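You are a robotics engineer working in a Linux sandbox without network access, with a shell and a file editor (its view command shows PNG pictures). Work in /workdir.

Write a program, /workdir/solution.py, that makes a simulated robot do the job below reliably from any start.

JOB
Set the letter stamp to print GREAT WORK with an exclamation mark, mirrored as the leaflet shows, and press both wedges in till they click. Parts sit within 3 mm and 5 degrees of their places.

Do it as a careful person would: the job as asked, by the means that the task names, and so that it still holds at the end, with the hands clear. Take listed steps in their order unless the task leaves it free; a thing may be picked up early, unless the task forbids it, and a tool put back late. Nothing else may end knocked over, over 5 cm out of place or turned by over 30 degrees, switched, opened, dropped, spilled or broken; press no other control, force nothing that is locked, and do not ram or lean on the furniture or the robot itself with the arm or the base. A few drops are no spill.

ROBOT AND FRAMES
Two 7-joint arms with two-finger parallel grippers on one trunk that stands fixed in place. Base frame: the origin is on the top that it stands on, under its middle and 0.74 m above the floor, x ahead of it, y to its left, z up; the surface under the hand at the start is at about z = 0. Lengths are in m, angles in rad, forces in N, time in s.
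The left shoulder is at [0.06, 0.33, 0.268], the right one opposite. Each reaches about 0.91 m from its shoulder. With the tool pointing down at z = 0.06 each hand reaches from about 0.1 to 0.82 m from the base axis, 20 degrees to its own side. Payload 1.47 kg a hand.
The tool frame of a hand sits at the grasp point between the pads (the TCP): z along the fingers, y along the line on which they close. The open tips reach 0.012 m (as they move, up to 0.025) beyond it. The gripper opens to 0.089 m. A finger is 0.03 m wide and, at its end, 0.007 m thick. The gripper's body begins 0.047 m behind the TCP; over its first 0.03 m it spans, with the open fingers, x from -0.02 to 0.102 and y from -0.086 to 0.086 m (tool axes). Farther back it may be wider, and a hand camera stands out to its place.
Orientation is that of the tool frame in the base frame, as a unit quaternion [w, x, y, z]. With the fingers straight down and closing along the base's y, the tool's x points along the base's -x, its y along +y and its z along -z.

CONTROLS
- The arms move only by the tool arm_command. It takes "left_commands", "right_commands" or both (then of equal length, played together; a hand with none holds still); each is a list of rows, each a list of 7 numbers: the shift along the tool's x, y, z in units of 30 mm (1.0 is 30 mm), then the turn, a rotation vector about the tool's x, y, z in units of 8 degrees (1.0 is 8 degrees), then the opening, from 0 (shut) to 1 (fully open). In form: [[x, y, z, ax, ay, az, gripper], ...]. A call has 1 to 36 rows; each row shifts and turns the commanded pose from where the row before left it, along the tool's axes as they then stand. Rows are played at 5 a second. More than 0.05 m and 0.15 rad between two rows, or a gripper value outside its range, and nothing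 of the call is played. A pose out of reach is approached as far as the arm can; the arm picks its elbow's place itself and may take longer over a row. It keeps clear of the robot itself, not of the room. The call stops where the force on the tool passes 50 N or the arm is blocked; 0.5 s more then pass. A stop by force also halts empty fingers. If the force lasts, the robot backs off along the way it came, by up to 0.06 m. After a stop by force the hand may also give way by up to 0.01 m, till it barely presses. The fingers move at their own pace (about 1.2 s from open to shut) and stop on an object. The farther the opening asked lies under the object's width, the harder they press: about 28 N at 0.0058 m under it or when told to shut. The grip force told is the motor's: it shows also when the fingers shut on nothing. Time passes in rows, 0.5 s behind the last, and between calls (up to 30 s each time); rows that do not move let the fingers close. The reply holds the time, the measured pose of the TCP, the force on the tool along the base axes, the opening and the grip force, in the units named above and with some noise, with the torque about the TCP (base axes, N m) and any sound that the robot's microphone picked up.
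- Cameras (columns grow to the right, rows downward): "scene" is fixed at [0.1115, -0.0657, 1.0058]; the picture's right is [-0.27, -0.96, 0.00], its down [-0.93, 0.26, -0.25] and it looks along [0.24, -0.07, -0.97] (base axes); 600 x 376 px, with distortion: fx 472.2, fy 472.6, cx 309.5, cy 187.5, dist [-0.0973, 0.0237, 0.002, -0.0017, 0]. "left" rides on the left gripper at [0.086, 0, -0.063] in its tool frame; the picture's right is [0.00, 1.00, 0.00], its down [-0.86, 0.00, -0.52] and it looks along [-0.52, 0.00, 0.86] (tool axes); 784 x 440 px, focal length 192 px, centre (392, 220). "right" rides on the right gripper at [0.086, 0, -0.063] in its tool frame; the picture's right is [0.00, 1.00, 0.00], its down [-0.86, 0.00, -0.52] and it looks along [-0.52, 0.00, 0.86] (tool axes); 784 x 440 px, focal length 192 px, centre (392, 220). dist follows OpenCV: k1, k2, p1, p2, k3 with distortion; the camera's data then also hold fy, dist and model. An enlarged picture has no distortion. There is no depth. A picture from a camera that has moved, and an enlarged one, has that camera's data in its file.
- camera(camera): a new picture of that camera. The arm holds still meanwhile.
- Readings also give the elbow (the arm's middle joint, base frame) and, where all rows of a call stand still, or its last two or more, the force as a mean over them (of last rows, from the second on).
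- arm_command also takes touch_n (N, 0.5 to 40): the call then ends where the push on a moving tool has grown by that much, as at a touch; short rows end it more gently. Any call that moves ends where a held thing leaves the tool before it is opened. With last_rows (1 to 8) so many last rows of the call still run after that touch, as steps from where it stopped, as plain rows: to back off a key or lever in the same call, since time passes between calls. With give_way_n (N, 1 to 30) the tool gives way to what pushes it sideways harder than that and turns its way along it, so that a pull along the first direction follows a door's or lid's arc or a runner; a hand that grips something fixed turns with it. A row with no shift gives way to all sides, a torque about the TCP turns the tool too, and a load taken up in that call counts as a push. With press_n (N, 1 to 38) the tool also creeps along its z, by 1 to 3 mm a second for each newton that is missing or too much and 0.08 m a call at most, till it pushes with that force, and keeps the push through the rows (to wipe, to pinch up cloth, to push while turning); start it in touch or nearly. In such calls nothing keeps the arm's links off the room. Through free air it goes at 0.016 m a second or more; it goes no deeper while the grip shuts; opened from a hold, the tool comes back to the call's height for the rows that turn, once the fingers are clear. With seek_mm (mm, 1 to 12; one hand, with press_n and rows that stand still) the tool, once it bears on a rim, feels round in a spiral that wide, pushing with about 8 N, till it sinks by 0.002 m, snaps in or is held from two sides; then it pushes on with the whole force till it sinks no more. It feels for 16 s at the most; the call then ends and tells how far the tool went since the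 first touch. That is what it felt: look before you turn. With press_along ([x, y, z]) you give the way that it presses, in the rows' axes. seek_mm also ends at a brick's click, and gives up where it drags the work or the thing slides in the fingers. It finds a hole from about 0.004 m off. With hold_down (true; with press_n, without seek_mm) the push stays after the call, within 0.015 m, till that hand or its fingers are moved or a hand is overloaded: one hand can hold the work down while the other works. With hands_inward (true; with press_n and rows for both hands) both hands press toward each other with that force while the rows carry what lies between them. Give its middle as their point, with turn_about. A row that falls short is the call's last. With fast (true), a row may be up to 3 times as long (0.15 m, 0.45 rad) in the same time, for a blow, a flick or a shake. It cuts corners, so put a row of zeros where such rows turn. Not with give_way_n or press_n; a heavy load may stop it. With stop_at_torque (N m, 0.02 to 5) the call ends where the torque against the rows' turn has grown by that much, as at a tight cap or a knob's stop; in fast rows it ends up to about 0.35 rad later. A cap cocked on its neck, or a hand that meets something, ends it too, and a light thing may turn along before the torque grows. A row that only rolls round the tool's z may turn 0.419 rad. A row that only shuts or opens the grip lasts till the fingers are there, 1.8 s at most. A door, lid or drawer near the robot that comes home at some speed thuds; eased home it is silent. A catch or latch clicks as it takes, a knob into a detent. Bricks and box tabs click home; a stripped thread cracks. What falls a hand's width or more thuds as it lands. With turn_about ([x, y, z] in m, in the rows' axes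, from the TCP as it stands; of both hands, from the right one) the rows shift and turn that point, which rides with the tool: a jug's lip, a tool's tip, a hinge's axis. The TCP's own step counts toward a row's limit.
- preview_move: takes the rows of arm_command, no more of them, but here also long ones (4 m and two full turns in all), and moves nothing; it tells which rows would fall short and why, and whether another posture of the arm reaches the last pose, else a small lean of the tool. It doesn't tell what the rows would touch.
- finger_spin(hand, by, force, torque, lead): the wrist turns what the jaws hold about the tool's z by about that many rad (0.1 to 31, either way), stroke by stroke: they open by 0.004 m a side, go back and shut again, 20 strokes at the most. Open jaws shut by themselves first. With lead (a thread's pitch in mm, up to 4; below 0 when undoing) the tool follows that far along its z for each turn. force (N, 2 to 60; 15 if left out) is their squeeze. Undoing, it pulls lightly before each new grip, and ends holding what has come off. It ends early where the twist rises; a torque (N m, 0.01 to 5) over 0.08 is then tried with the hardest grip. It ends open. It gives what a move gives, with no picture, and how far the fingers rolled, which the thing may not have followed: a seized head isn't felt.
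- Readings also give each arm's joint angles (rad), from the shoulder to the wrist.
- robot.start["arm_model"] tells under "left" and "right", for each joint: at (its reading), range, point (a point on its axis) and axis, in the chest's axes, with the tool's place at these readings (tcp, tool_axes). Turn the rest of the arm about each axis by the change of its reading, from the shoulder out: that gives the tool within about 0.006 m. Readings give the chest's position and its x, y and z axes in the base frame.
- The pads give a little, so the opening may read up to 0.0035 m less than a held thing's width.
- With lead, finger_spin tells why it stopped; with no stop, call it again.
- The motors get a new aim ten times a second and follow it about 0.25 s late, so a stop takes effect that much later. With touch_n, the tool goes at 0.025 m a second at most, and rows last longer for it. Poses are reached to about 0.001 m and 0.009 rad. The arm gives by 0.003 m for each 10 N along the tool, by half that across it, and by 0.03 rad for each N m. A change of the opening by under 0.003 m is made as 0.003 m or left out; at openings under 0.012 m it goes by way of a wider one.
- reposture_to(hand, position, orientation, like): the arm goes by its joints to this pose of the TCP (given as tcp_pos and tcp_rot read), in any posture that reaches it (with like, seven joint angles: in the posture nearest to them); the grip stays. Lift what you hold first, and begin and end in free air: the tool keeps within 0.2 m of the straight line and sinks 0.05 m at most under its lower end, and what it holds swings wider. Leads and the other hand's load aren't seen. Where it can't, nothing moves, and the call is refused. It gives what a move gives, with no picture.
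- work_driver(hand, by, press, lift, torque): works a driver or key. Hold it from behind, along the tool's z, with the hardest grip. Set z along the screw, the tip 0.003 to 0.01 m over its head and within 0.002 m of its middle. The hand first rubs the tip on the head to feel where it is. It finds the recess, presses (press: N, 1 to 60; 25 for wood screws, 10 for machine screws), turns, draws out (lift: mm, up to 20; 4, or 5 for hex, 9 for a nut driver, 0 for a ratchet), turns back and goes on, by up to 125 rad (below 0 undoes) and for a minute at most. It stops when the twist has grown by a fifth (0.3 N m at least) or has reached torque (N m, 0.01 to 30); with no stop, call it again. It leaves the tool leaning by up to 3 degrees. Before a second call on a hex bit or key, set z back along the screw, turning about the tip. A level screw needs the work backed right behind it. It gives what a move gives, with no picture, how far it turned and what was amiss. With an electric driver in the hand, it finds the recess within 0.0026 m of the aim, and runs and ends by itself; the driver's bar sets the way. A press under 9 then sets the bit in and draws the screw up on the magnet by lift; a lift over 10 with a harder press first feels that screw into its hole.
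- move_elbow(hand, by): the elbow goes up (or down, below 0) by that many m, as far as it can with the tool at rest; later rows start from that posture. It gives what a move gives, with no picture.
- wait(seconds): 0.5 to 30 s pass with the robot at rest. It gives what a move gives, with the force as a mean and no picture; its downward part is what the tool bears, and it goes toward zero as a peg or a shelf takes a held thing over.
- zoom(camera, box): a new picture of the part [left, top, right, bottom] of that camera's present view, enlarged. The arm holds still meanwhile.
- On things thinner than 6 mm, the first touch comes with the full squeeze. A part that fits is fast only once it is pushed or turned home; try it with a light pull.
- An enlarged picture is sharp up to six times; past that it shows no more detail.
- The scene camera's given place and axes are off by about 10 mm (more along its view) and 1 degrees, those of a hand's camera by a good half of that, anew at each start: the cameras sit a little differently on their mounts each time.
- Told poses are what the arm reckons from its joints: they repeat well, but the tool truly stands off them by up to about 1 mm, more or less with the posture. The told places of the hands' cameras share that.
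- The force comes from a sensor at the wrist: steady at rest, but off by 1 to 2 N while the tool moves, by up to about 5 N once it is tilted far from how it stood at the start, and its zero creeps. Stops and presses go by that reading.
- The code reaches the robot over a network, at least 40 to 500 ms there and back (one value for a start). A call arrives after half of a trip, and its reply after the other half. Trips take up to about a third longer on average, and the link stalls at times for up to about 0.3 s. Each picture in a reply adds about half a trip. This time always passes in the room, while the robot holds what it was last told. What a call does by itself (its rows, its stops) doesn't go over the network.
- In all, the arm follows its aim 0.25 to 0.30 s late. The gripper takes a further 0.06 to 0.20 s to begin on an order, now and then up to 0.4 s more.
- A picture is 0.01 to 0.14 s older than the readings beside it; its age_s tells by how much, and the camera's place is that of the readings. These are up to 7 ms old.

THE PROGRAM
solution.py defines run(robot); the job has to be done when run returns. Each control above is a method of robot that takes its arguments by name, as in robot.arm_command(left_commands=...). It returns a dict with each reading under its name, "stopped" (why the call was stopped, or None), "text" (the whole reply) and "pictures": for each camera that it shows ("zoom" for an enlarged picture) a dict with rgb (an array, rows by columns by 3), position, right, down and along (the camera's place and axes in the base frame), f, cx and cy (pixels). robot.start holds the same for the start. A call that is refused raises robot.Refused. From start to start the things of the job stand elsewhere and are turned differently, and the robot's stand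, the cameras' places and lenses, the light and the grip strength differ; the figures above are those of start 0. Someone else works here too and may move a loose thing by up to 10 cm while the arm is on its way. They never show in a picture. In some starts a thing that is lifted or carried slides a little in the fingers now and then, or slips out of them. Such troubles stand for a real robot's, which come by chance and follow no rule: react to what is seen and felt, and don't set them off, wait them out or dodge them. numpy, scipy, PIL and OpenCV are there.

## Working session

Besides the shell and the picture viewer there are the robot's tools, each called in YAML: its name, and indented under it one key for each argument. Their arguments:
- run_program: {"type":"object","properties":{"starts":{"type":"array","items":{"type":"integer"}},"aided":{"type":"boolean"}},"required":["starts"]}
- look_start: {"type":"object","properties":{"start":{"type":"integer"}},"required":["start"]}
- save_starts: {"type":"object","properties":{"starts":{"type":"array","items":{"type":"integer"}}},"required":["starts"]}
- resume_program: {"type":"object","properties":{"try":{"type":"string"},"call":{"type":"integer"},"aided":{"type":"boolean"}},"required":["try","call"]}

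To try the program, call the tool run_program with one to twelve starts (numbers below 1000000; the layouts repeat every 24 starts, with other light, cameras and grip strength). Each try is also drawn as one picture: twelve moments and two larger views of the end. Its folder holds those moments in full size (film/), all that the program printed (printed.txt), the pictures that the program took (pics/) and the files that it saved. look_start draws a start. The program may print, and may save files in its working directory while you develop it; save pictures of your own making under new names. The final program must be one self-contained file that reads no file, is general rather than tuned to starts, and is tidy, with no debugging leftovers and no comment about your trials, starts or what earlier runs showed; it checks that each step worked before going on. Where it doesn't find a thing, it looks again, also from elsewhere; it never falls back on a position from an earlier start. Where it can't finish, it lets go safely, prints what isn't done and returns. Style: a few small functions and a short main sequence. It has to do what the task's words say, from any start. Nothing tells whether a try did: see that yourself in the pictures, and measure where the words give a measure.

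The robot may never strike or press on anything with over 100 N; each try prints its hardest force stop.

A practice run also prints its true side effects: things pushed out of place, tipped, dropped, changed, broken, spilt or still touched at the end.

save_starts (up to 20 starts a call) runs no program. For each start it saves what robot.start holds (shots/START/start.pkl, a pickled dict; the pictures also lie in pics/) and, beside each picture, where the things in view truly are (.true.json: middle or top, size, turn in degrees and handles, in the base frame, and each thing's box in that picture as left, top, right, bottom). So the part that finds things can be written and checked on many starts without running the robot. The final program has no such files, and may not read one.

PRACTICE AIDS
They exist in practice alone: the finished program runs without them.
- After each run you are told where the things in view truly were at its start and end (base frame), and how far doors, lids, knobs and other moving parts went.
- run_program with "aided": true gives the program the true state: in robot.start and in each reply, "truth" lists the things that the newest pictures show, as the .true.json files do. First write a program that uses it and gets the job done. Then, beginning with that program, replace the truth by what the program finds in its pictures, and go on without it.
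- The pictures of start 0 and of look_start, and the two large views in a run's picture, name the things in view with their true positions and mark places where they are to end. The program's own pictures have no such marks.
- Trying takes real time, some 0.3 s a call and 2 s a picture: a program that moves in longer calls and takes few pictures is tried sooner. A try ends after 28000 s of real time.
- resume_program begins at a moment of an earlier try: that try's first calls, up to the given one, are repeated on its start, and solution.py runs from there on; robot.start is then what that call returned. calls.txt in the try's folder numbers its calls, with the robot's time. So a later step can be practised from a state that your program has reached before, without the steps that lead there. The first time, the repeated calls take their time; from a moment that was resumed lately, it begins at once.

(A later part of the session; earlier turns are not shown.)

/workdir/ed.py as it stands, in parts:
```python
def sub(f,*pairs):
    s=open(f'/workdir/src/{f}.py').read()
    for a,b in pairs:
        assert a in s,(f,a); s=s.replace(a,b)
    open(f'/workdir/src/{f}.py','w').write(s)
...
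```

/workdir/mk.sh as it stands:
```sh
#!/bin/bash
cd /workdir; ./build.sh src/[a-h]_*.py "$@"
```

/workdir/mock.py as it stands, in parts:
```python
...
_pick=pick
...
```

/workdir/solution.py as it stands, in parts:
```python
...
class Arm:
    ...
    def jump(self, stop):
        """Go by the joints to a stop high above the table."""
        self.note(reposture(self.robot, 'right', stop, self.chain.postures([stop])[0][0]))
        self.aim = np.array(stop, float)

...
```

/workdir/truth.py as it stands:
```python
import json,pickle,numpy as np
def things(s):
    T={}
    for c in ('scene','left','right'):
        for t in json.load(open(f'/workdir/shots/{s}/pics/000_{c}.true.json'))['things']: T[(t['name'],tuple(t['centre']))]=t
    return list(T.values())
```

```bash
cd /workdir && cat src/f_plan.py src/g_bench.py
```

```text
# ---------------------------------------------------------------------------------------- planning

HOME = np.array([320, -150, 280])
HOVER = 50                        # the height above a grip from which the hand looks, and at which it carries
PLAY = 14                         # how much wider than a part the fingers open
Grip = namedtuple('Grip', 'stop width cost stance')                       # stance: the best that it can give the part
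ROBOT = [(pose(*SHOULDER[:2], 150), np.array([1, 1, 150]), 72),           # the right arm's column
         (pose(-40, 0, 150), np.array([1, 1, 150]), 58),                  # the trunk and its bracket
         (pose(-20, 0, 200), np.array([55, 40, 130]), 8)]


def leeway(tools, balls, boxes):
    """How far the hand stays from the boxes, and all of it but the fingers from the table."""
    centres, bulky = apply(tools, balls[:, :3]), balls[:, 3] > 10
    return np.minimum(clearance(centres, balls[:, 3], boxes), (centres[..., 2] - balls[:, 3])[..., bulky].min(-1) - 4)


def ways(start, goal, rise):
    """Routes to a goal by way of the stop above it: the straight one, and two along lanes in front of the robot."""
    above = raised(goal, rise)
    level = max(start[2], above[2])
    yield [start, (2 * start + above) / 3, (start + 2 * above) / 3, above, goal]
    for lane in (345, 400):
        yield [start, swung(start, (lane, start[1], level)), swung(above, (lane, goal[1], level)), above, goal]


def plan(arm, goals, costs, rise, balls, boxes):
    """The number of the cheapest goal that the arm reaches with room to spare, and the route; or None."""
    goals = np.array(goals).reshape(-1, 5)
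    if not len(goals):
        return None
    room = leeway(tool_pose(goals), balls, boxes)
    costs = costs - np.minimum(room, 6)
    order = [k for k in np.argsort(costs) if room[k] > 0]
    order = np.array(order)[arm.chain.postures(goals[order])[1]] if order else []
    least = min(leeway(tool_pose(arm.aim), balls, boxes) - 1, 0)
    for first in range(0, min(len(order), 96), 12):
        numbers = np.repeat(order[first:first + 12], 3)
        routes = np.array([way for k in numbers[::3] for way in ways(arm.aim, goals[k], rise)])
        tools = tool_pose(steps_along(routes, 15, 6))
        able, forearms = arm.chain.follow(np.tile(arm.joints, (len(routes), 1)), tools)
        room = leeway(tools, balls, boxes)
        able &= (room.min(1) > least) & (clearance(forearms, 50, boxes[len(ROBOT):]) > 0)
        length = np.linalg.norm(np.diff(routes[..., :3], axis=1), axis=2).sum(1)
        total = costs[numbers] + length / 200 - np.minimum(room, 25).mean(1) / 2
        for k in np.argsort(total):
            if able[k] and arm.can_follow(routes[k, 1:]):
                return numbers[k], routes[k, 1:]
    return None


def grip_stop(part, yaw, pitch, shift, level):
    """The fingertips' middle lies shift toward the camera from the part's middle, their low corner at level."""
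    tips = pose(*part.place[:2], level + FINGER / 2 * abs(np.sin(np.radians(pitch))), yaw) @ pose(shift)
    return stop_of(tips @ pose(pitch=pitch, roll=180) @ pose(z=-TIPS))


def setting_grips(part):
    """Grips that can take an upright part into the frame: above the bar, and clear of its neighbour."""
    shift, level = (0, 3) if part.kind == 'bar' else ((FINGER - part.size[0]) / 2 + 1, 15.7)
    return [Grip(grip_stop(part, yaw_of(part.pose) + turn, 0, sign * shift, level), part.size[1], 0, 1)
            for turn, sign in ((0, -1), (180, 1)) if part.upright]


def landings(held):
    """The ways to stand a held part on the table, the best first: its stance, the tool's pitch and height,
    and how far the fingertips then stay above the table."""
    found = []
    for down in np.r_[held.pose[:3, :3].T, -held.pose[:3, :3].T]:
        pitch, height = np.arctan2(down[0], down[2]), (held.corners() @ down).max()
        spare = height - TIPS * np.cos(pitch) - FINGER / 2 * abs(np.sin(pitch))
        if abs(down[1]) < 0.7 and -75 < np.degrees(pitch) < 42:
            found.append((held.stance(-down), np.degrees(pitch), height, spare))
    return sorted(found, reverse=True)


def pad_area(held):
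    """How many square mm of a held part's side lie on a finger."""
    spots = apply(held.pose, np.stack(np.meshgrid(*[np.linspace(-0.45, 0.45, 10)] * 3), -1).reshape(-1, 3) * held.size)
    side = held.size.prod() / held.size[np.abs(held.pose[1, :3]).argmax()]
    return side * ((np.abs(spots[:, 0]) < FINGER / 2) & (spots[:, 2] < TIPS)).mean()


def fetching_grips(part):
    """Grips that can take a part from the table to a better place, or stand it up."""
    level, found = max(part.place[2] - 12, 2), []
    axes = [axis for axis in range(3) if abs(part.pose[2, axis]) < 0.5 and part.size[axis] < 40]
    for axis, side, pitch in product(axes, (-90, 90), (0, 12, -12, 22, -22, 35, -35, -45, -68)):
        options, shifts = [], np.arange(-12, 13, 2)
        stops = grip_stop(part, np.degrees(np.arctan2(*part.pose[1::-1, axis])) + side, pitch, shifts, level)
        for stop, shift, tool in zip(stops, shifts, tool_pose(stops)):
            held = part.moved(inv(tool))
            area = min(pad_area(held), 300)
            options += [Grip(stop, part.size[axis], abs(pitch) / 6 + abs(shift) / 10 - area / 20 - 60 * stance, stance)
                        for stance, _, _, spare in landings(held) if area > 60 and spare > 0.5]
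        found += sorted(options, key=lambda grip: grip.cost)[:1]
    return found


def rough_grips(part, heading):
    """Wide grips from any side and at any level, for a part that lies in a tight place or askew."""
    if part.kind == 'bar':
        width, yaws, levels = 22, yaw_of(part.pose) + np.array([0, 180]), np.arange(2, 44, 3)
    else:
        width, yaws, levels = 36, heading + np.arange(0, 360, 15), (2, RIM + 2, BAR_TOP + 1.5, TYPE_TOP + 1.5)
    top = part.top if isinstance(part, Stray) else part.corners()[:, 2].max()
    yaw, pitch, shift, level = np.transpose([choice for choice in product(yaws, (0, -20, 20, -40), range(-16, 17, 4), levels)
                                             if choice[3] < max(top - 3, 3)])
    costs = np.maximum(level - top + 25, 0) + abs(shift) / 2 + abs(pitch) / 4 + abs(wrap(yaw - yaws[0], 90)) / 8
    return [Grip(stop, width, cost, 0) for stop, cost in zip(grip_stop(part, yaw, pitch, shift, level), costs)]


def can_go_on(arm, part, moves, boxes):
    """For each of the moves of a resting part, whether the hand could then set it, or stand it up further."""
    grips = setting_grips(part) or [grip for grip in fetching_grips(part) if grip.stance > part.stance((0, 0, 1))]
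    if not grips:
        return np.zeros(len(moves))
    tools = (moves[:, None] @ tool_pose([grip.stop for grip in grips])).reshape(-1, 4, 4)
    able = (leeway(tools, hand_balls(26 + PLAY), boxes) > 4) & arm.chain.postures(stop_of(tools))[1]
    return able.reshape(len(moves), -1).any(1)


def rise_over(part):
    """How far the hand rises from a grip to get clear of the part."""
    return HOVER + max(part.corners()[:, 2].max() - 2 * HOVER, 0) * 1.3


def load_balls(held):
    """Balls along the edges of a held part."""
    corners = held.corners()
    points = np.concatenate([held.place + share * (corners - held.place) for share in (0.35, 0.7, 1)])
    return np.c_[points, np.full(len(points), 1)]


# --------------------------------------------------------------------------------------- the bench

OUTLOOKS = [(330, -180, 0, -28), (250, -190, 170, -22), (320, -40, 90, -25), (330, -310, -90, -25)]
FRAME_SPREAD = (1.5, 1.5, 0.3, 0.7, 0, 0)
LEFT, RIGHT = 390, 368            # how far the job's part of the table reaches to either side of the frame


class Bench:
    """What is known of the table: the frame and the parts set in it, the leaflet and the loose parts."""

    def __init__(self, robot):
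        self.arm = Arm(robot)
        self.eye = Eye(self.arm)
        self.frame = self.leaflet = self.held = self.middle = self.lost_at = None
        self.loose, self.wanted, self.seated, self.bad_grips = [], assembly(), [], []

    def fixed_boxes(self):
        """The robot, the leaflet, and the end of the table where other work stands."""
        other_work = pose(580, self.middle[1] + LEFT + 400, 70), np.array([400, 400, 70]), 0
        return [*ROBOT, leaflet_box(self.leaflet, 7), other_work]

    def seated_boxes(self, padding):
        return [part.moved(self.frame.pose).box(padding) for part in self.seated]

    def loose_boxes(self, padding, but=None):
        return [part.box(padding) for part in self.loose if part is not but]

    def frame_boxes(self):
        return [*self.frame.boxes(FRAME_BODY + HANDLES, 1.5), *self.seated_boxes(1)]

    def boxes(self, but=None):
        return [*self.fixed_boxes(), *self.loose_boxes(1.5, but), *self.frame_boxes()]

    def coloured_boxes(self):
        """All that is known and could be taken for a block or a wedge."""
        return [leaflet_box(self.leaflet, 2), *self.frame.boxes(HANDLES, 1.5), *self.seated_boxes(1.5)[1:],
                *(part.box(2) for part in self.loose if part.kind != 'bar')]

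    def missing(self):
        return list((Counter(slot.kind for slot in self.wanted) - Counter(part.kind for part in self.loose)).elements())

    def go(self, stops):
        """Take the empty hand to the first of the stops that it can reach."""
        choice = plan(self.arm, stops, 10 * np.arange(len(stops)), 0, hand_balls(self.arm.opening), self.boxes())
        return choice is not None and self.arm.move(*choice[1])

    def go_home(self):
        """Up to above the table's middle, and into the plain posture."""
        home = stop_of(tool_pose([*HOME, np.clip(swung(self.arm.aim, HOME)[3], -100, 150), 0]))
        if self.arm.aim[2] < HOME[2] - 1 and not self.go([home]):
            self.arm.move(raised(self.arm.aim, HOME[2] - self.arm.aim[2]), speed=CARRY)
        self.arm.jump(home)

    def outlooks(self, turn):
        """Wide pictures of the table from high above, one side after the other."""
        for x, y, yaw, pitch in OUTLOOKS:
            stop = self.eye.facing(np.array([x, y, 0]), yaw + turn, pitch, 400)
            if self.arm.jump(stop):
                yield self.eye.overlook()

    def views_around(self, target, distance, zoom):
        """Pictures of a place from each side that the hand can get to."""
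        for side in (-90, 0, 90, 170):
            if self.go([self.eye.facing(target, side + turn, pitch, distance + back)
                        for back, turn, pitch in product((0, 60), (0, -25, 25), (0, -15, 12, -30))]):
                yield self.eye.look(target, zoom)

    def find_frame(self):
        """Find the frame and the leaflet, and with the frame's edges the camera's true place on the hand."""
        chance = np.random.default_rng(0)
        for turn in (0, 30, -30):
            far = list(islice(self.outlooks(turn), 2 if turn == 0 else 4))
            self.frame, _ = find_oblong(far, 'frame', [], 7)
            if not self.seated:
                self.leaflet, _ = find_leaflet(far, self.frame.pose @ pose(0, 185, -RIM / 2))
                self.middle = self.frame.place
            views, results = far + list(self.views_around(self.frame.place, 200, 2)), []
            for mount in self.eye.mount @ pose(*chance.normal(size=(6, 6)) * np.c_[[5, 5, 9, 0.5, 0.5, 0.5]]):
                frame = self.frame.moved(np.eye(4))
                for view in views:
                    view.camera = view.told @ mount
                support = fit(frame, views, (10, 10, 0.5, 2, 0, 0, 7, 7, 12, 0.6, 0.6, 0.6), self.seated_boxes(3),
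                              (20, 14, 10, 6, 4, 2.5, 2.5, 2.5, 1.5, 1.5, 1, 0.7))
                results.append((support, frame, inv(views[0].told) @ views[0].camera))
            support, frame, mount = max(results, key=itemgetter(0))
            self.go_home()
            if support > 0.47:
                self.frame, self.eye.mount = frame, mount
                return
        raise Trouble('the frame was not found')

    def is_new(self, place, room):
        """Whether the place lies on the job's part of the table, and no known part lies there."""
        return (place[0] > -60 and -RIGHT < place[1] - self.middle[1] < LEFT
                and all(flat_distance(place, part.place) > room for part in self.loose))

    def identify(self, spot):
        """Look closely at a coloured spot: the wedge or upright block that lies there, or None."""
        view = self.eye.look(spot, 6)
        is_red = sample(tints(view), view.project(spot)[None, None])[0, 0, 0] > 0.5
        return recognise([view], spot, *((['wedge'], WEDGE_RESTS) if is_red else (GLYPHS, UPRIGHT)))

    def survey(self, turn):
        """Look the table over and note the loose parts that are not known yet; gives the spots that stay unclear."""
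        views, unclear = [], []
        self.go_home()
        for view in self.outlooks(turn):
            views.append(view)
            for spot in coloured_spots(view, [*self.coloured_boxes(), self.frame.box(2)]):
                if set(self.missing()) - {'bar'} and self.is_new(spot, 16) and flat_distance(spot, self.arm.aim) < 480:
                    part = self.identify(spot)
                    self.loose += [part] if part and self.is_new(part.place, 12) else []
                    unclear.append(spot)
            if not self.missing():
                break
        self.leaflet, _ = find_leaflet(views, self.leaflet)
        if 'bar' in self.missing():
            bar, score = find_oblong(views, 'bar', [leaflet_box(self.leaflet, 2), self.frame.box(3)], 3)
            self.loose += [bar] * int(score > 0.04)
        return [spot for spot in unclear if self.is_new(spot, 16)]

    def examine(self, place, kind):
        """Look at a place from all sides for a part that has fallen, and note how it lies."""
        views = list(self.views_around(place, *((220, 1.8) if kind == 'bar' else (190, 2.5))))
        if len(views) > 1:
            known = self.coloured_boxes()
            part = fallen_bar(views, known) if kind == 'bar' else fallen_block(views, place, kind, known)
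            self.loose += [part] if part and self.is_new(part.place, 0) else []

    def search(self, kind):
        """Look for the parts of this kind, from more and more sides, till all of them are known."""
        for turn in (0, 35, -35):
            if kind not in self.missing():
                return
            self.loose = self.loose if turn == 0 else []
            spots = self.survey(turn)
            places = [self.frame.place, self.lost_at, *spots] if self.lost_at is not None else []
            while places and kind in self.missing():
                place = min(places, key=lambda place: flat_distance(place, self.lost_at))
                if flat_distance(place, self.lost_at) < 250:
                    self.examine(np.array([*place[:2], 20]), kind)
                places = [other for other in places if flat_distance(other, place) > 40]

    def find(self, kind):
        """The loose part of this kind that is to be taken next: a stray, else the handiest one."""
        self.search(kind)
        parts = [part for part in self.loose if part.kind == kind]
        if not parts:
            raise Trouble(f'no {kind} was found')
        return max(parts, key=lambda part: (isinstance(part, Stray), part.upright, -flat_distance(part.place, self.middle)))
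```

```bash
cd /workdir && cat src/h_handle.py src/x_debug.py mock.py
```

```text
# ---------------------------------------------------------------------------------------- handling

def look_again(bench, part):
    """See from above the grip how the part lies now; None if it isn't there."""
    if part.kind != 'bar':
        kinds, rests = (['wedge'], WEDGE_RESTS) if part.kind == 'wedge' else (GLYPHS, UPRIGHT)
        return recognise([bench.eye.look(part.place, 4)], part.place, kinds, rests, expected=part)
    view = bench.eye.look(part.place, 1.7)
    shifts = pose(*part.place, yaw_of(part.pose)) @ pose(*np.transpose(list(product(range(-6, 7, 3), range(-16, 17, 8)))))
    for roll in (0, 90):
        bar = resting('bar', *part.place[:2], compose(Rotation.from_matrix(part.pose[:3, :3]), 0) @ pose(roll=roll))
        starts = shifts @ inv(pose(*part.place, yaw_of(part.pose))) @ bar.pose
        bar, support = best_fit(bar, starts, [view], (4, 4, 0, 3, 0, 0), bench.frame_boxes(), (5, 3, 2.5, 1.2, 0.7))
        if support > 0.4:
            return along_bar(bar, view, ON_TABLE)[0]
    return None


def approach(bench, part, grips):
    """Go to above the best grip that can be reached and has not failed before; gives it, or None."""
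    arm, bad = bench.arm, np.reshape(bench.bad_grips, (-1, 5))
    grips = [grip for grip in grips if (np.abs(grip.stop - bad).max(1) > 10).all()]
    if not grips:
        return None
    stops, widths, costs, _ = map(np.array, zip(*grips))
    balls = np.r_[hand_balls(widths.max() + PLAY), hand_balls(widths.min() / 2)]
    choice = plan(arm, stops, costs, rise_over(part), balls, bench.boxes(but=part))
    if choice is None:
        return None
    arm.opening = widths[choice[0]] + PLAY
    if not arm.move(*choice[1][:-1]):
        bench.bad_grips.append(choice[1][-1])
        raise Trouble(f'the way to the {part.kind} was blocked')
    return grips[choice[0]]


def take(bench, part, stop, widths):
    """Go down to the stop, grip the part, which is between so and so wide, and lift it."""
    arm, opening = bench.arm, bench.arm.opening
    if arm.move(raised(stop, rise_over(part) - 18), speed=CARRY) and arm.move(stop, speed=SLOW, touch_n=8):
        arm.grip(0)
        if widths[0] < arm.width < widths[1]:
            bench.held = part.moved(inv(arm.tool)).squared()
            carry(bench, raised(stop, HOVER))
            return
        arm.grip(opening)
    arm.move(raised(stop, rise_over(part)), speed=CARRY)
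    bench.bad_grips.append(stop)
    raise Trouble(f'the fingers did not get hold of the {part.kind}')


def pick(bench, part, grips):
    """Lift a part off the table with one of the grips, after a close look; False if none can be reached."""
    grip = approach(bench, part, grips)
    if grip is None:
        return False
    seen = look_again(bench, part)
    bench.loose.remove(part)
    if seen is None:
        bench.bad_grips.append(grip.stop)
        raise Trouble(f'the {part.kind} is not where it was')
    seen = seen.turned_like(part.pose)
    distance, angle = apart(part.pose, seen.pose)
    if seen.kind != part.kind or distance > 6 or angle > 8:
        bench.loose.append(seen)
        raise Trouble(f'the {part.kind} lies otherwise than expected')
    take(bench, seen, stop_of(seen.pose @ inv(part.pose) @ tool_pose(grip.stop)), grip.width + np.array([-5.5, 5.5]))
    if part.kind == 'bar' and (bench.arm.width < 15.1) != (grip.width < 15.1):
        bench.held.pose = bench.held.pose @ pose(roll=90)
        raise Trouble('the bar lies on another side than expected')
    return True


def carry(bench, *stops, speed=CARRY, **options):
    """Move with the held part; False if it was stopped by a touch."""
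    width = bench.arm.width
    arrived = bench.arm.move(*stops, speed=speed, **options)
    if not arrived:
        bench.arm.grip(0)
    if bench.arm.width < width / 2:
        kind, bench.held = bench.held.kind, None
        raise Trouble(f'the {kind} slipped out')
    return arrived


def check_hold(bench):
    """See how the part sits in the fingers, where it may have slid."""
    held = bench.held
    view = bench.eye.look(apply(bench.arm.tool, [held.place])[0], 1.5 if held.kind == 'bar' else 4)
    slides = [pose(x, 0, z, pitch=turn) for x, z, turn in product((0, -4, 4), (0, 4, 8, -4), (0, -6, 6, -14, 14))]
    for tried in (slides[:1], slides):
        starts = [view.tool @ pose(*held.place) @ slide @ pose(*-held.place) @ held.pose for slide in tried]
        seen, support = best_fit(held, starts, [view], IN_HAND, (), (3, 2, 1.2, 0.7), view.tool)
        if held.kind == 'bar':
            seen, support = along_bar(seen, view, IN_HAND, view.tool)
        if support > 0.6:
            break
    if support > 0.35:
        bench.held = seen.moved(inv(view.tool))


def let_go(bench, play):
    """Open the fingers and lift them off the part; gives the part as it is left."""
    arm, part = bench.arm, bench.held.moved(bench.arm.tool)
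    arm.grip(arm.width + 2 + play)
    bench.held = None
    arm.move(raised(arm.aim, rise_over(part)), speed=CARRY)
    return part


def free_spots(bench):
    """Places on the table with room around them that the hand can reach from any side."""
    spots = np.array(list(product(range(180, 480, 30), bench.middle[1] + np.arange(100 - RIGHT, LEFT - 50, 30), [15])))
    reach = flat_distance(spots, SHOULDER)
    return spots[(clearance(spots[:, None], 46, bench.boxes()) > 0) & (reach > 340) & (reach < 620)]


def put_down(bench):
    """Stand the held part on a free spot, as upright as the grip allows; gives it as it is left."""
    arm, held, boxes = bench.arm, bench.held, bench.boxes()
    moves = np.array([pose(*spot[:2], 0, yaw) for spot in free_spots(bench) for yaw in range(-180, 180, 30)])
    way = sum(flat_distance(place_of(moves), end) for end in (arm.aim, bench.frame.place))
    goals, costs, spares = [], [], []
    for stance, pitch, height, spare in landings(held):
        tool = tool_pose([0, 0, height + max(0.5 - spare, 0), 0, pitch])
        tool[:2, 3] = -place_of(tool @ held.pose)[:2]
        stops = stop_of(moves @ tool)
        merit = 60 * stance + 20 * can_go_on(arm, held.moved(tool), moves, boxes) + 30 * min(spare, 0)
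        goals += list(stops)
        costs += list(way / 60 + abs(stops[:, 3] - arm.aim[3]) / 90 - merit)
        spares += [max(spare - 0.5, 0)] * len(stops)
    choice = plan(arm, goals, np.array(costs), HOVER + 10, np.r_[hand_balls(arm.width + PLAY), load_balls(held)], boxes)
    if choice is None or not carry(bench, *choice[1][:-1]):
        raise Trouble(f'the {held.kind} could not be taken to a free place')
    goal, spare = choice[1][-1], min(spares[choice[0]], 45)
    carry(bench, raised(goal, 14), speed=2 * SLOW)
    carry(bench, raised(goal, -spare), speed=2 * CREEP, touch_n=4)
    return let_go(bench, PLAY).settled()


def fetch(bench, part):
    """Take a part that lies awkwardly to a free spot, and stand it up if that can be done."""
    if not isinstance(part, Stray) and pick(bench, part, fetching_grips(part)):
        bench.loose.append(put_down(bench))
        return
    grip = approach(bench, part, rough_grips(part, yaw_of(bench.frame.pose)))
    bench.loose.remove(part)
    if grip is None:
        bench.bad_grips.clear()
        raise Trouble(f'the {part.kind} is out of reach')
    take(bench, part, grip.stop, (8, 42))
    bench.lost_at = put_down(bench).place


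def check_frame(bench):
    """See where the frame stands now."""
    view = bench.eye.look(bench.frame.place, 1.6)
    hidden = [*bench.seated_boxes(1.5), bench.held.moved(view.tool).box(2)]
    frame, support = best_fit(bench.frame, [bench.frame.pose], [view], FRAME_SPREAD, hidden)
    if support < 0.3:
        raise FrameMoved('the frame is not where it was')
    bench.frame = frame


def stop_at(bench, slot, x, y, z, yaw=0):
    """The stop that holds the part this far off its place in the frame."""
    return stop_of(bench.frame.pose @ slot.pose @ pose(x, y, z, yaw) @ inv(bench.held.pose))


def above_place(bench, slot):
    return (inv(bench.frame.pose @ slot.pose) @ bench.arm.tool @ bench.held.pose)[2, 3]


def lower_block(bench, slot, attempt):
    """Feel for the rim, move over against the bar, go down into the line and along it to the place.

    Each further attempt goes down farther along the line, in case the block before stands in the way.
    """
    def stops(*path):
        return [stop_at(bench, slot, gap, y * np.sign(slot.place[1]), z + error) for y, z in path]

    room = slot.place[0] + (POCKET[0] - slot.size[0]) / 2
    gap, error, rim = 0 if slot.kind == 'wedge' else -min(2.5 + 4 * attempt, room - 2), 0, RIM - FLOOR
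    if not carry(bench, *stops((2, 32), (2, rim + 4)), speed=SLOW, touch_n=6):
        return False
    if not carry(bench, *stops((2, rim - 4)), speed=CREEP, touch_n=4):
        error = above_place(bench, slot) - rim - 0.6
        carry(bench, *stops((2, rim + 1.8), (-1, rim + 1.8)), speed=2 * CREEP)
    carry(bench, *stops((-1, rim - 4), (0, 1.5), (0, 0.8)), speed=2 * CREEP, touch_n=8)
    height = above_place(bench, slot)
    if height - error > (7 if slot.kind == 'wedge' else 3):
        return False
    if gap:
        carry(bench, stop_at(bench, slot, 0, 0, height), speed=CREEP, touch_n=5)
    return True


def lower_bar(bench, slot):
    """Straight down; an end that bears on the rim is felt into its notch."""
    carry(bench, stop_at(bench, slot, 0, 0, 14), speed=SLOW, touch_n=5)
    carry(bench, stop_at(bench, slot, 0, 0, 0.8), speed=CREEP, touch_n=5)
    for _ in range(3):
        if above_place(bench, slot) < 2.5:
            break
        bench.arm.play([[0] * 7] * 2, press_n=8, seek_mm=3)
        bench.arm.aim = stop_of(bench.arm.tool)
    return above_place(bench, slot) < 2.5


def set_in_frame(bench, slot):
    """Carry the held part to its place, lower it in and let go."""
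    arm, held = bench.arm, bench.held
    turns = (0, 180) if held.kind == 'bar' else (0,)
    if held.pose[2, 2] > 0:
        held.pose = held.pose @ pose(roll=180)
    balls, boxes = np.r_[hand_balls(arm.width), load_balls(held)], [*bench.fixed_boxes(), *bench.loose_boxes(1.5)]
    choice = plan(arm, [stop_at(bench, slot, 0, 0, 0, turn) for turn in turns], 0, HOVER - FLOOR, balls, boxes)
    if choice is None or not carry(bench, *choice[1][:-1]):
        raise Trouble(f'the {held.kind} could not be taken to the frame')
    held.pose = held.pose @ pose(yaw=turns[choice[0]])
    for attempt in range(4):
        check_frame(bench)
        check_hold(bench)
        if lower_bar(bench, slot) if held.kind == 'bar' else lower_block(bench, slot, attempt):
            let_go(bench, 6)
            return
        carry(bench, raised(arm.aim, HOVER - FLOOR - above_place(bench, slot)), speed=SLOW)
    raise Trouble(f'the {held.kind} does not go into its place')


def is_in_place(bench, slot):
    """Whether a picture shows the part within 3 mm and 5 degrees of its place."""
    due = slot.moved(bench.frame.pose)
    view = bench.eye.look(due.place, 1.6 if slot.kind == 'bar' else 4)
    seen, support = best_fit(due, due.pose @ pose(np.array([0, -2, 2])), [view], IN_FRAME)
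    distance, angle = apart(due.pose, seen.pose)
    return support > 0.25 and distance < 3 and angle < 5


def press_wedge(bench, slot, clicks):
    """Press on the wedge with the shut fingertips, harder and harder, till one more click has been heard."""
    arm, wedge = bench.arm, slot.moved(bench.frame.pose)
    yaw = arm.aim[3] + wrap(yaw_of(wedge.pose) - arm.aim[3], 180)
    shift = -np.cos(np.radians(yaw - yaw_of(wedge.pose))) * (FINGER / 2 - 4)
    top = grip_stop(wedge, yaw, 0, shift, FLOOR + slot.size[2])
    arm.grip(0)
    arm.move(raised(top, 12), speed=CARRY)
    for depth in (4, 9, 13, 16, 19, 22):
        if not arm.move(raised(top, -depth), speed=2 * CREEP) or arm.clicks > clicks:
            break
    arm.move(raised(top, HOVER), speed=2 * SLOW)
    return arm.clicks > clicks


def place(bench, slot):
    """One step toward having the part in its place; True once it is there."""
    part = bench.find(slot.kind)
    bench.go_home()
    if isinstance(part, Stray) or not pick(bench, part, setting_grips(part)):
        fetch(bench, part)
        return False
    set_in_frame(bench, slot)
    if not is_in_place(bench, slot):
        raise Trouble(f'the {slot.kind} does not sit in its place')
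    return True


def install(bench, slot):
    """Find the part for this place and set it there; a step that fails is begun anew."""
    clicks = bench.arm.clicks
    for _ in range(25):
        try:
            if place(bench, slot):
                break
        except Trouble as trouble:
            print(f'Trying again: {trouble}.')
            bench.lost_at = bench.arm.aim[:3]
            if bench.held:
                bench.loose.append(put_down(bench))
            if isinstance(trouble, FrameMoved):
                bench.go_home()
                bench.find_frame()
    else:
        raise Trouble(f'the {slot.kind} could not be set')
    bench.wanted.remove(slot)
    bench.seated.append(slot)
    bench.bad_grips.clear()
    if slot.kind == 'wedge' and not any(press_wedge(bench, slot, clicks) for _ in range(2)):
        print('A wedge did not click.')


def run(robot):
    bench = Bench(robot)
    try:
        park_left_arm(robot)
        bench.arm.move(raised(bench.arm.aim, max(360 - bench.arm.aim[2], 0)))
        bench.find_frame()
        for slot in list(bench.wanted):
            install(bench, slot)
    except Trouble as trouble:
        print(f'Stopped: {trouble}.')
    bench.go_home()


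# ---- development only
import pickle as _pk, time as _tm, traceback as _tb, sys as _sys
_LOG = open('log.txt', 'w'); _N = [0]; _T = [0.0]; _B = []; _TRUTH = {}
np.set_printoptions(precision=2, suppress=True, linewidth=220)
def _log(*a):
    print(f'[{_N[0]} t{_T[0]:.0f}]', *a, file=_LOG, flush=True)
def _six(T):
    return np.r_[T[:3, 3], Rotation.from_matrix(T[:3, :3]).as_euler('ZYX', degrees=True)]
class _Spy:
    def __init__(s, r): s.r, s.start, s.Refused = r, r.start, r.Refused
    def __getattr__(s, name):
        def call(**k):
            _N[0] += 1
            try: rep = getattr(s.r, name)(**k)
            except Exception as e:
                _log('REFUSED', name, e); raise
            if 'right_tcp_pos' in rep:
                _T[0] = rep['t']
                o = {a: b for a, b in k.items() if not a.endswith('commands') and a not in ('position', 'orientation', 'like')}
                snd = [l for l in rep['text'].split('\n') if any(w in l.lower() for w in ('click', 'sound', 'thud', 'heard', 'seek', 'felt', 'short'))]
                _log('  ', name[:4], len(k.get('right_commands', [])), o or '', stop_of(read_tool(rep)), 'w%.1f' % (1000 * rep['right_width']), 'F', np.array(rep['right_contact_force']), 'M', np.array(rep['right_moment']), rep['stopped'] or '', *snd)
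            elif name == 'preview_move' and 'fall short' in rep['text']: _log('  preview', rep['text'][:300].replace('\n', ' '))
            if rep.get('truth'): _TRUTH['now'] = rep['truth']
            if 'heard' in rep['text'] and 'text' not in _TRUTH: _TRUTH['text'] = 1; _log('TEXT', repr(rep['text'][-300:]), list(rep))
            return rep
        return call
def _near_truth(thing):
    ts = [t for t in _TRUTH.get('now', []) if (t['name'] == 'letter frame') == (thing.kind == 'frame')]
    if not ts: return ''
    t = min(ts, key=lambda t: np.linalg.norm(1000 * np.array(t['centre']) - thing.place))
    return f"TRUE {t['name']} {1000 * np.array(t['centre'])} yaw {t['yaw']} tilt {t.get('tilt')}"
def _draw(view, things, tag, hidden=()):
    im = np.clip(view.image * 200 / np.percentile(view.image, 97), 0, 255).astype(np.uint8)
    m = view.clear_of(hidden); im[m < .5] = (im[m < .5] * 0.8 + np.array([0, 0, 35])).astype(np.uint8)
    for t in things:
        for q in view.project(apply(t.pose, edge_points(t, view)[0])): cv2.circle(im, (int(round(q[0])), int(round(q[1]))), 1, (0, 255, 0), -1)
    cv2.imwrite(f'o{_N[0]:04d}_{tag}.jpg', im[:, :, ::-1], [1, 85])
def _wrap(name, after):
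    f = globals()[name]
    def g(*a, **k):
        t0 = _tm.process_time(); r = f(*a, **k); after(r, _tm.process_time() - t0, *a, **k); return r
    globals()[name] = g
def _bf(r, dt, thing, starts, views, spread, hidden=(), *a):
    _log('best_fit', thing.kind, len(starts), _six(r[0].pose), 'moved', _six(inv(starts[0]) @ r[0].pose), 'q%.2f' % r[1], _near_truth(r[0]))
    if _B and thing.kind == 'frame': _log('  told-aim', _six(inv(tool_pose(_B[0].arm.aim)) @ views[0].tool))
    _draw(views[0], [r[0]], 'fit' + thing.kind.replace('!', 'X'), hidden)
def _rc(r, dt, views, near, *a, **k):
    view = views[0]
    _log('recognise', near, r and (r.kind, _six(r.pose)), _near_truth(r) if r else '')
    _draw(view, [r] if r else [], 'rec')
_wrap('best_fit', _bf); _wrap('recognise', _rc)
import warnings; warnings.simplefilter('ignore')
_wrap('plan', lambda r, dt, arm, goals, *a, **k: _log('plan', len(goals), '%.1fs' % dt, None if r is None else r[1][-1], '' if r is None else r[1][0][:2]))
_wrap('find_oblong', lambda r, dt, *a, **k: _log('oblong', r[0].kind, _six(r[0].pose), '%.3f' % r[1]))
_wrap('find_leaflet', lambda r, dt, *a, **k: _log('leaflet', _six(r[0]), '%.2f' % r[1]))
def _enter(name):
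    f = globals()[name]
    def g(bench, *a, **k):
        _B[:] = [bench]
        _log('>>', name, *[x.kind for x in a if isinstance(x, Thing)])
        if name == 'install':
            _pk.dump(dict(mount=bench.eye.mount, frame=bench.frame.pose, leaflet=bench.leaflet, loose=[(p.kind, p.pose) for p in bench.loose], done=len(bench.seated), n=_N[0]), open(f'state{len(bench.seated):02d}.pkl', 'wb'))
            if not bench.seated: _log('mount', _six(bench.eye.mount), 'frame', _six(bench.frame.pose))
        try: return f(bench, *a, **k)
        except Trouble as e:
            _log('TROUBLE in', name, e); raise
    globals()[name] = g
for _n in ('install', 'pick', 'fetch', 'put_down', 'set_in_frame', 'press_wedge', 'is_in_place'): _enter(_n)
_run = run
def run(robot):
    t0 = _tm.time()
    try: _run(_Spy(robot))
    except Exception:
        _log(_tb.format_exc()); print(_tb.format_exc()[-600:])
    print('calls', _N[0], 't', _T[0], 'real', round(_tm.time() - t0))
import sys,pickle,time,glob
from truth import things
exec(''.join(open(f).read() for f in sorted(glob.glob('/workdir/src/[a-h]_*.py'))),globals())
np.set_printoptions(precision=1,suppress=True,linewidth=200)
class Fake:
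    Refused=KeyError
    def __init__(s,n):
        s.start=pickle.load(open(f'shots/{n}/start.pkl','rb')); s.ch=Chain(s.start); s.q=np.array(s.start['right_joint angles']); s.T=read_tool(s.start); s.w=88.8; s.t=0; s.obj=0
    def rep(s):
        x,y,z,w=Rotation.from_matrix(s.T[:3,:3]).as_quat()
        return {'right_tcp_pos':s.T[:3,3]/1000,'right_tcp_rot':[w,x,y,z],'right_width':max(s.w,s.obj)/1000,'right_joint angles':s.q,'stopped':None,'text':'heard: snap'}
    def arm_command(s,right_commands=(),**k):
        for r in right_commands:
            s.T=s.T@compose(Rotation.from_rotvec(np.array(r[3:6])*8,degrees=True),np.array(r[:3])*30); s.w=r[6]*88.8; s.t+=.2
            q,ok=s.ch.solve(s.q[None],s.T[None],4); s.q=q[0]
            if not ok[0]: s.bad+=1
        s.t+=.8
        return s.rep()
    bad=0
    def preview_move(s,**k): return {'text':''}
    def reposture_to(s,hand,position,orientation,like):
        s.q=np.array(like); w,x,y,z=orientation; s.T=compose(Rotation.from_quat([x,y,z,w]),np.array(position)*1000); s.t+=3; return s.rep()
def look_again(bench,part): return part
def check_hold(b): pass
def check_frame(b): pass
def is_in_place(b,s): return True
_pick=pick
def pick(b,part,width,route):
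    b.arm.robot.obj=width; LOG.append(f'{part.kind}{route[-1][4]:+.0f}'); _pick(b,part,width,route)
_lg=let_go
def let_go(b,play):
    if play==PLAY: LOG.append(f'>{b.arm.aim[:2].round()}{b.arm.aim[4]:+.0f}')
    r=_lg(b,play); b.arm.robot.obj=0; return r
def setup(n):
    R=Fake(n); b=Bench(R); T=things(n)
    for t in T:
        x,y,z=np.array(t['centre'])*1000; nm=t['name']
        if nm=='letter frame': b.frame=resting('frame',x,y,pose(yaw=t['yaw']))
        elif nm=='letter stamp leaflet': b.leaflet=pose(x-94,y,0,-90)
        elif nm=='line bar': b.loose.append(resting('bar',x,y,pose(yaw=t['yaw'])))
        elif nm=='locking wedge': b.loose.append(resting('wedge',x,y,pose(yaw=t['yaw']+180)@pose(pitch=90)))
        elif nm=='exclamation mark block': b.loose.append(resting('!',x,y,pose(yaw=t['yaw'])))
        elif nm.startswith('letter') and nm.endswith('block'): b.loose.append(resting(nm.split()[1].upper(),x,y,pose(yaw=t['yaw'])))
    if b.frame is None: b.frame=resting('frame',*{5:(335,-310),11:(335,-260)}[n],pose(yaw=-90))
    if b.leaflet is None: b.leaflet=pose(518,-346,0,-92)
    b.arm.jump([300,-150,300,0,0]); return R,b
if __name__=='__main__':
  for n in map(int,sys.argv[1:]):
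    R,b=setup(n); LOG=[]; t0=time.time(); miss=b.missing()
    for k in miss: b.wanted.remove([w for w in b.wanted if w.kind==k][0])
    try:
        for slot in list(b.wanted): install(b,slot)
    except Trouble as e: print('FAIL',e)
    print(n,'missing',miss,' '.join(LOG),'bad',R.bad,'t',round(R.t),'cpu',round(time.time()-t0))
```

```bash
cd /workdir && cat ed.py build.sh lg.sh && python3 - <<'E'
from ed import *
sub('mock.py',("""_pick=pick
def pick(b,part,width,route):
    b.arm.robot.obj=width; LOG.append(f'{part.kind}{route[-1][4]:+.0f}'); _pick(b,part,width,route)
""","""_take=take
def take(b,part,stop,widths):
    b.arm.robot.obj=np.mean(widths); LOG.append(f'{part.kind}{stop[4]:+.0f}'); _take(b,part,stop,widths)
"""),("    b.arm.jump([300,-150,300,0,0])","    b.middle=b.frame.place; b.arm.jump([300,-150,300,0,0])"))
E
./mk.sh && python3 -m pyflakes solution.py 2>&1 | head; ls shots; time python3 mock.py 0 1 2
```

```text
def sub(f,*pairs):
    s=open(f'/workdir/src/{f}.py').read()
    for a,b in pairs:
        assert a in s,(f,a); s=s.replace(a,b)
    open(f'/workdir/src/{f}.py','w').write(s)
def between(f,a,b,new):
    s=open(f'/workdir/src/{f}.py').read(); i=s.index(a); j=s.index(b,i) if b else len(s)
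    open(f'/workdir/src/{f}.py','w').write(s[:i]+new+s[j:])
#!/bin/bash
# usage: build.sh file...   (concatenates into solution.py)
cd /workdir; cat "$@" > solution.py; python3 -c "import ast;ast.parse(open('solution.py').read())" && wc -l solution.py
#!/bin/bash
# usage: lg.sh run start fromcall tocall
awk -v a=$3 -v b=$4 '{n=substr($1,2)+0} n>=a && n<=b' runs/$1_start$2/log.txt | sed 's/stopped in row/STOP/; s/(right hand): //; s/the force on the tool changed by as much as was asked.*/touch/; s/  */ /g; s/\[ /[/g; s/np.float32//g; s/array//g' | cut -c1-${5:-210}
1355 solution.py
python3.13: No module named pyflakes
0
1
10
11
2
3
4
5
6
7
8
9Traceback (most recent call last):
  File "<stdin>", line 2, in <module>
  File "/workdir/ed.py", line 2, in sub
    s=open(f'/workdir/src/{f}.py').read()
      ~~~~^^^^^^^^^^^^^^^^^^^^^^^^
FileNotFoundError: [Errno 2] No such file or directory: '/workdir/src/mock.py.py'
Traceback (most recent call last):
  File "/workdir/mock.py", line 52, in <module>
    for slot in list(b.wanted): install(b,slot)
                                ~~~~~~~^^^^^^^^
  File "<string>", line 1326, in install
  File "<string>", line 1310, in place
  File "<string>", line 1051, in find
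  File "<string>", line 1051, in <lambda>
  File "<string>", line 66, in flat_distance
TypeError: 'NoneType' object is not subscriptable

real	0m0.428s
user	0m0.494s
sys	0m0.061s
```

```bash
cd /workdir && python3 - <<'E'
s=open('mock.py').read()
for a,b in [("""_pick=pick
def pick(b,part,width,route):
    b.arm.robot.obj=width; LOG.append(f'{part.kind}{route[-1][4]:+.0f}'); _pick(b,part,width,route)
""","""_take=take
def take(b,part,stop,widths):
    b.arm.robot.obj=np.mean(widths); LOG.append(f'{part.kind}{stop[4]:+.0f}'); _take(b,part,stop,widths)
"""),("    b.arm.jump([300,-150,300,0,0])","    b.middle=b.frame.place; b.arm.jump([300,-150,300,0,0])")]:
    assert a in s; s=s.replace(a,b)
open('mock.py','w').write(s)
E
time python3 mock.py 0 1 2 3 4 5 6 7 8 9 10 11
```

```text
0 missing [] bar-0 G-0 R+0 E+0 A-0 T-0 W+12 >[ 423. -224.]+12 W+0 O-0 R+22 >[ 425. -220.]+22 R+0 K-0 !-0 wedge+22 >[ 408. -309.]-68 wedge-0 wedge+22 >[309. 114.]-68 wedge+0 bad 0 t 497 cpu 7
1 missing [] bar-0 G+0 R+0 E-0 A-0 T-12 >[214.  -5.]-12 T-0 W-0 O-0 R-0 K-0 !+0 wedge+22 >[ 390. -152.]-68 wedge-0 wedge+22 >[201.  70.]-68 wedge+0 bad 0 t 489 cpu 6
2 missing [] bar-0 G-12 >[ 423. -254.]-12 G+0 R-12 >[ 423. -232.]-12 R-0 E-0 A-22 >[ 425. -220.]-22 A+0 T-0 W-0 O-0 R+22 >[245.  20.]+22 R+0 K-0 !-0 wedge+22 >[192.  -9.]-68 wedge-0 wedge-0 >[240. -18.]+0 wedge+22 >[231.  24.]-68 wedge+0 bad 0 t 561 cpu 10
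3 missing [] bar-0 G-0 R-0 E+12 >[ 393. -114.]+12 E+0 A-0 T+0 W-0 O-0 R-0 K+12 >[ 393. -174.]+12 K+0 !+0 wedge+22 >[198.  83.]-68 wedge-0 wedge-68 >[ 390. -219.]+22 wedge-0 bad 0 t 499 cpu 7
4 missing [] bar-22 >[ 428. -215.]-22 bar+0 G+12 >[ 447. -322.]+12 G+0 R-0 E+12 >[ 423. -254.]+12 E+0 A+0 T-0 W-0 O-0 R-0 K+12 >[ 424. -291.]+12 K-0 !-0 wedge+22 >[294. 102.]-68 wedge-0 wedge+22 >[ 432. -339.]-68 wedge-0 bad 1 t 559 cpu 8
5 missing ['E'] bar-0 G-0 R-0 >[450. -98.]+0 R-0 A-0 T+22 >[338. -93.]+22 T+0 W-0 O-0 R-0 K-12 >[ 393. -454.]-12 K+0 !+0 wedge+22 >[ 450. -314.]-68 wedge-0 wedge+12 >[ 361. -127.]+12 wedge+22 >[ 432. -167.]-68 wedge-0 bad 14 t 509 cpu 9
6 missing [] bar-0 G+22 >[ 455. -200.]+22 G+0 R-0 E+0 A+0 T-0 W+22 >[300. -49.]+22 W-0 O-0 R-0 K-0 !-0 wedge+22 >[ 450. -292.]-68 wedge-0 wedge-68 >[ 429. -312.]+22 wedge+0 bad 0 t 509 cpu 8
7 missing [] bar-0 G-0 R+0 E+12 >[ 423. -302.]+12 E-0 A-0 T+0 W-22 >[ 428. -293.]-22 W+0 O-0 R-35 >[191.   8.]-35 R+0 K+22 >[188.   7.]+22 K-0 !-0 wedge+22 >[390. -82.]-68 wedge-0 wedge+22 >[ 390. -214.]-68 wedge-0 bad 0 t 551 cpu 9
8 missing [] bar-35 >[ 420. -290.]-35 bar-0 G-0 R-0 E-0 A-0 T-0 W-0 O+0 R+35 >[186.  13.]+35 R-0 K-0 !-0 wedge+22 >[390. -94.]-68 wedge-0 wedge+22 >[ 390. -172.]-68 wedge+0 bad 0 t 489 cpu 7
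9 missing [] bar-0 G-12 >[ 425. -228.]-12 G-0 R-0 E-0 A-0 T-0 W-0 O-0 R-0 K+22 >[ 425. -220.]+22 K-0 !-0 wedge+22 >[228.   3.]-68 wedge-0 wedge+22 >[ 429. -360.]-68 wedge-0 bad 0 t 474 cpu 7
10 missing [] bar-0 G-0 R-12 >[ 395. -148.]-12 R-0 E-0 A+12 >[177.   6.]+12 A-0 T-0 W+22 >[185.  10.]+22 W+0 O-0 R-0 K+0 !-0 wedge+22 >[261. 104.]-68 wedge-0 wedge-0 >[390.   2.]-0 wedge+22 >[390.  -4.]-68 wedge-0 bad 0 t 566 cpu 9
11 missing [] bar-0 G+12 >[ 363. -502.]+12 G+0 R-0 E-12 >[ 420. -133.]-12 E-0 A-0 T-0 W-0 O-0 R+0 K-0 >[300. -78.]-0 K+0 !-0 wedge+22 >[ 372. -477.]-68 wedge+0 wedge+22 >[420. -42.]-68 wedge+0 bad 0 t 504 cpu 7
real	1m35.197s
user	1m34.139s
sys	0m0.701s
```

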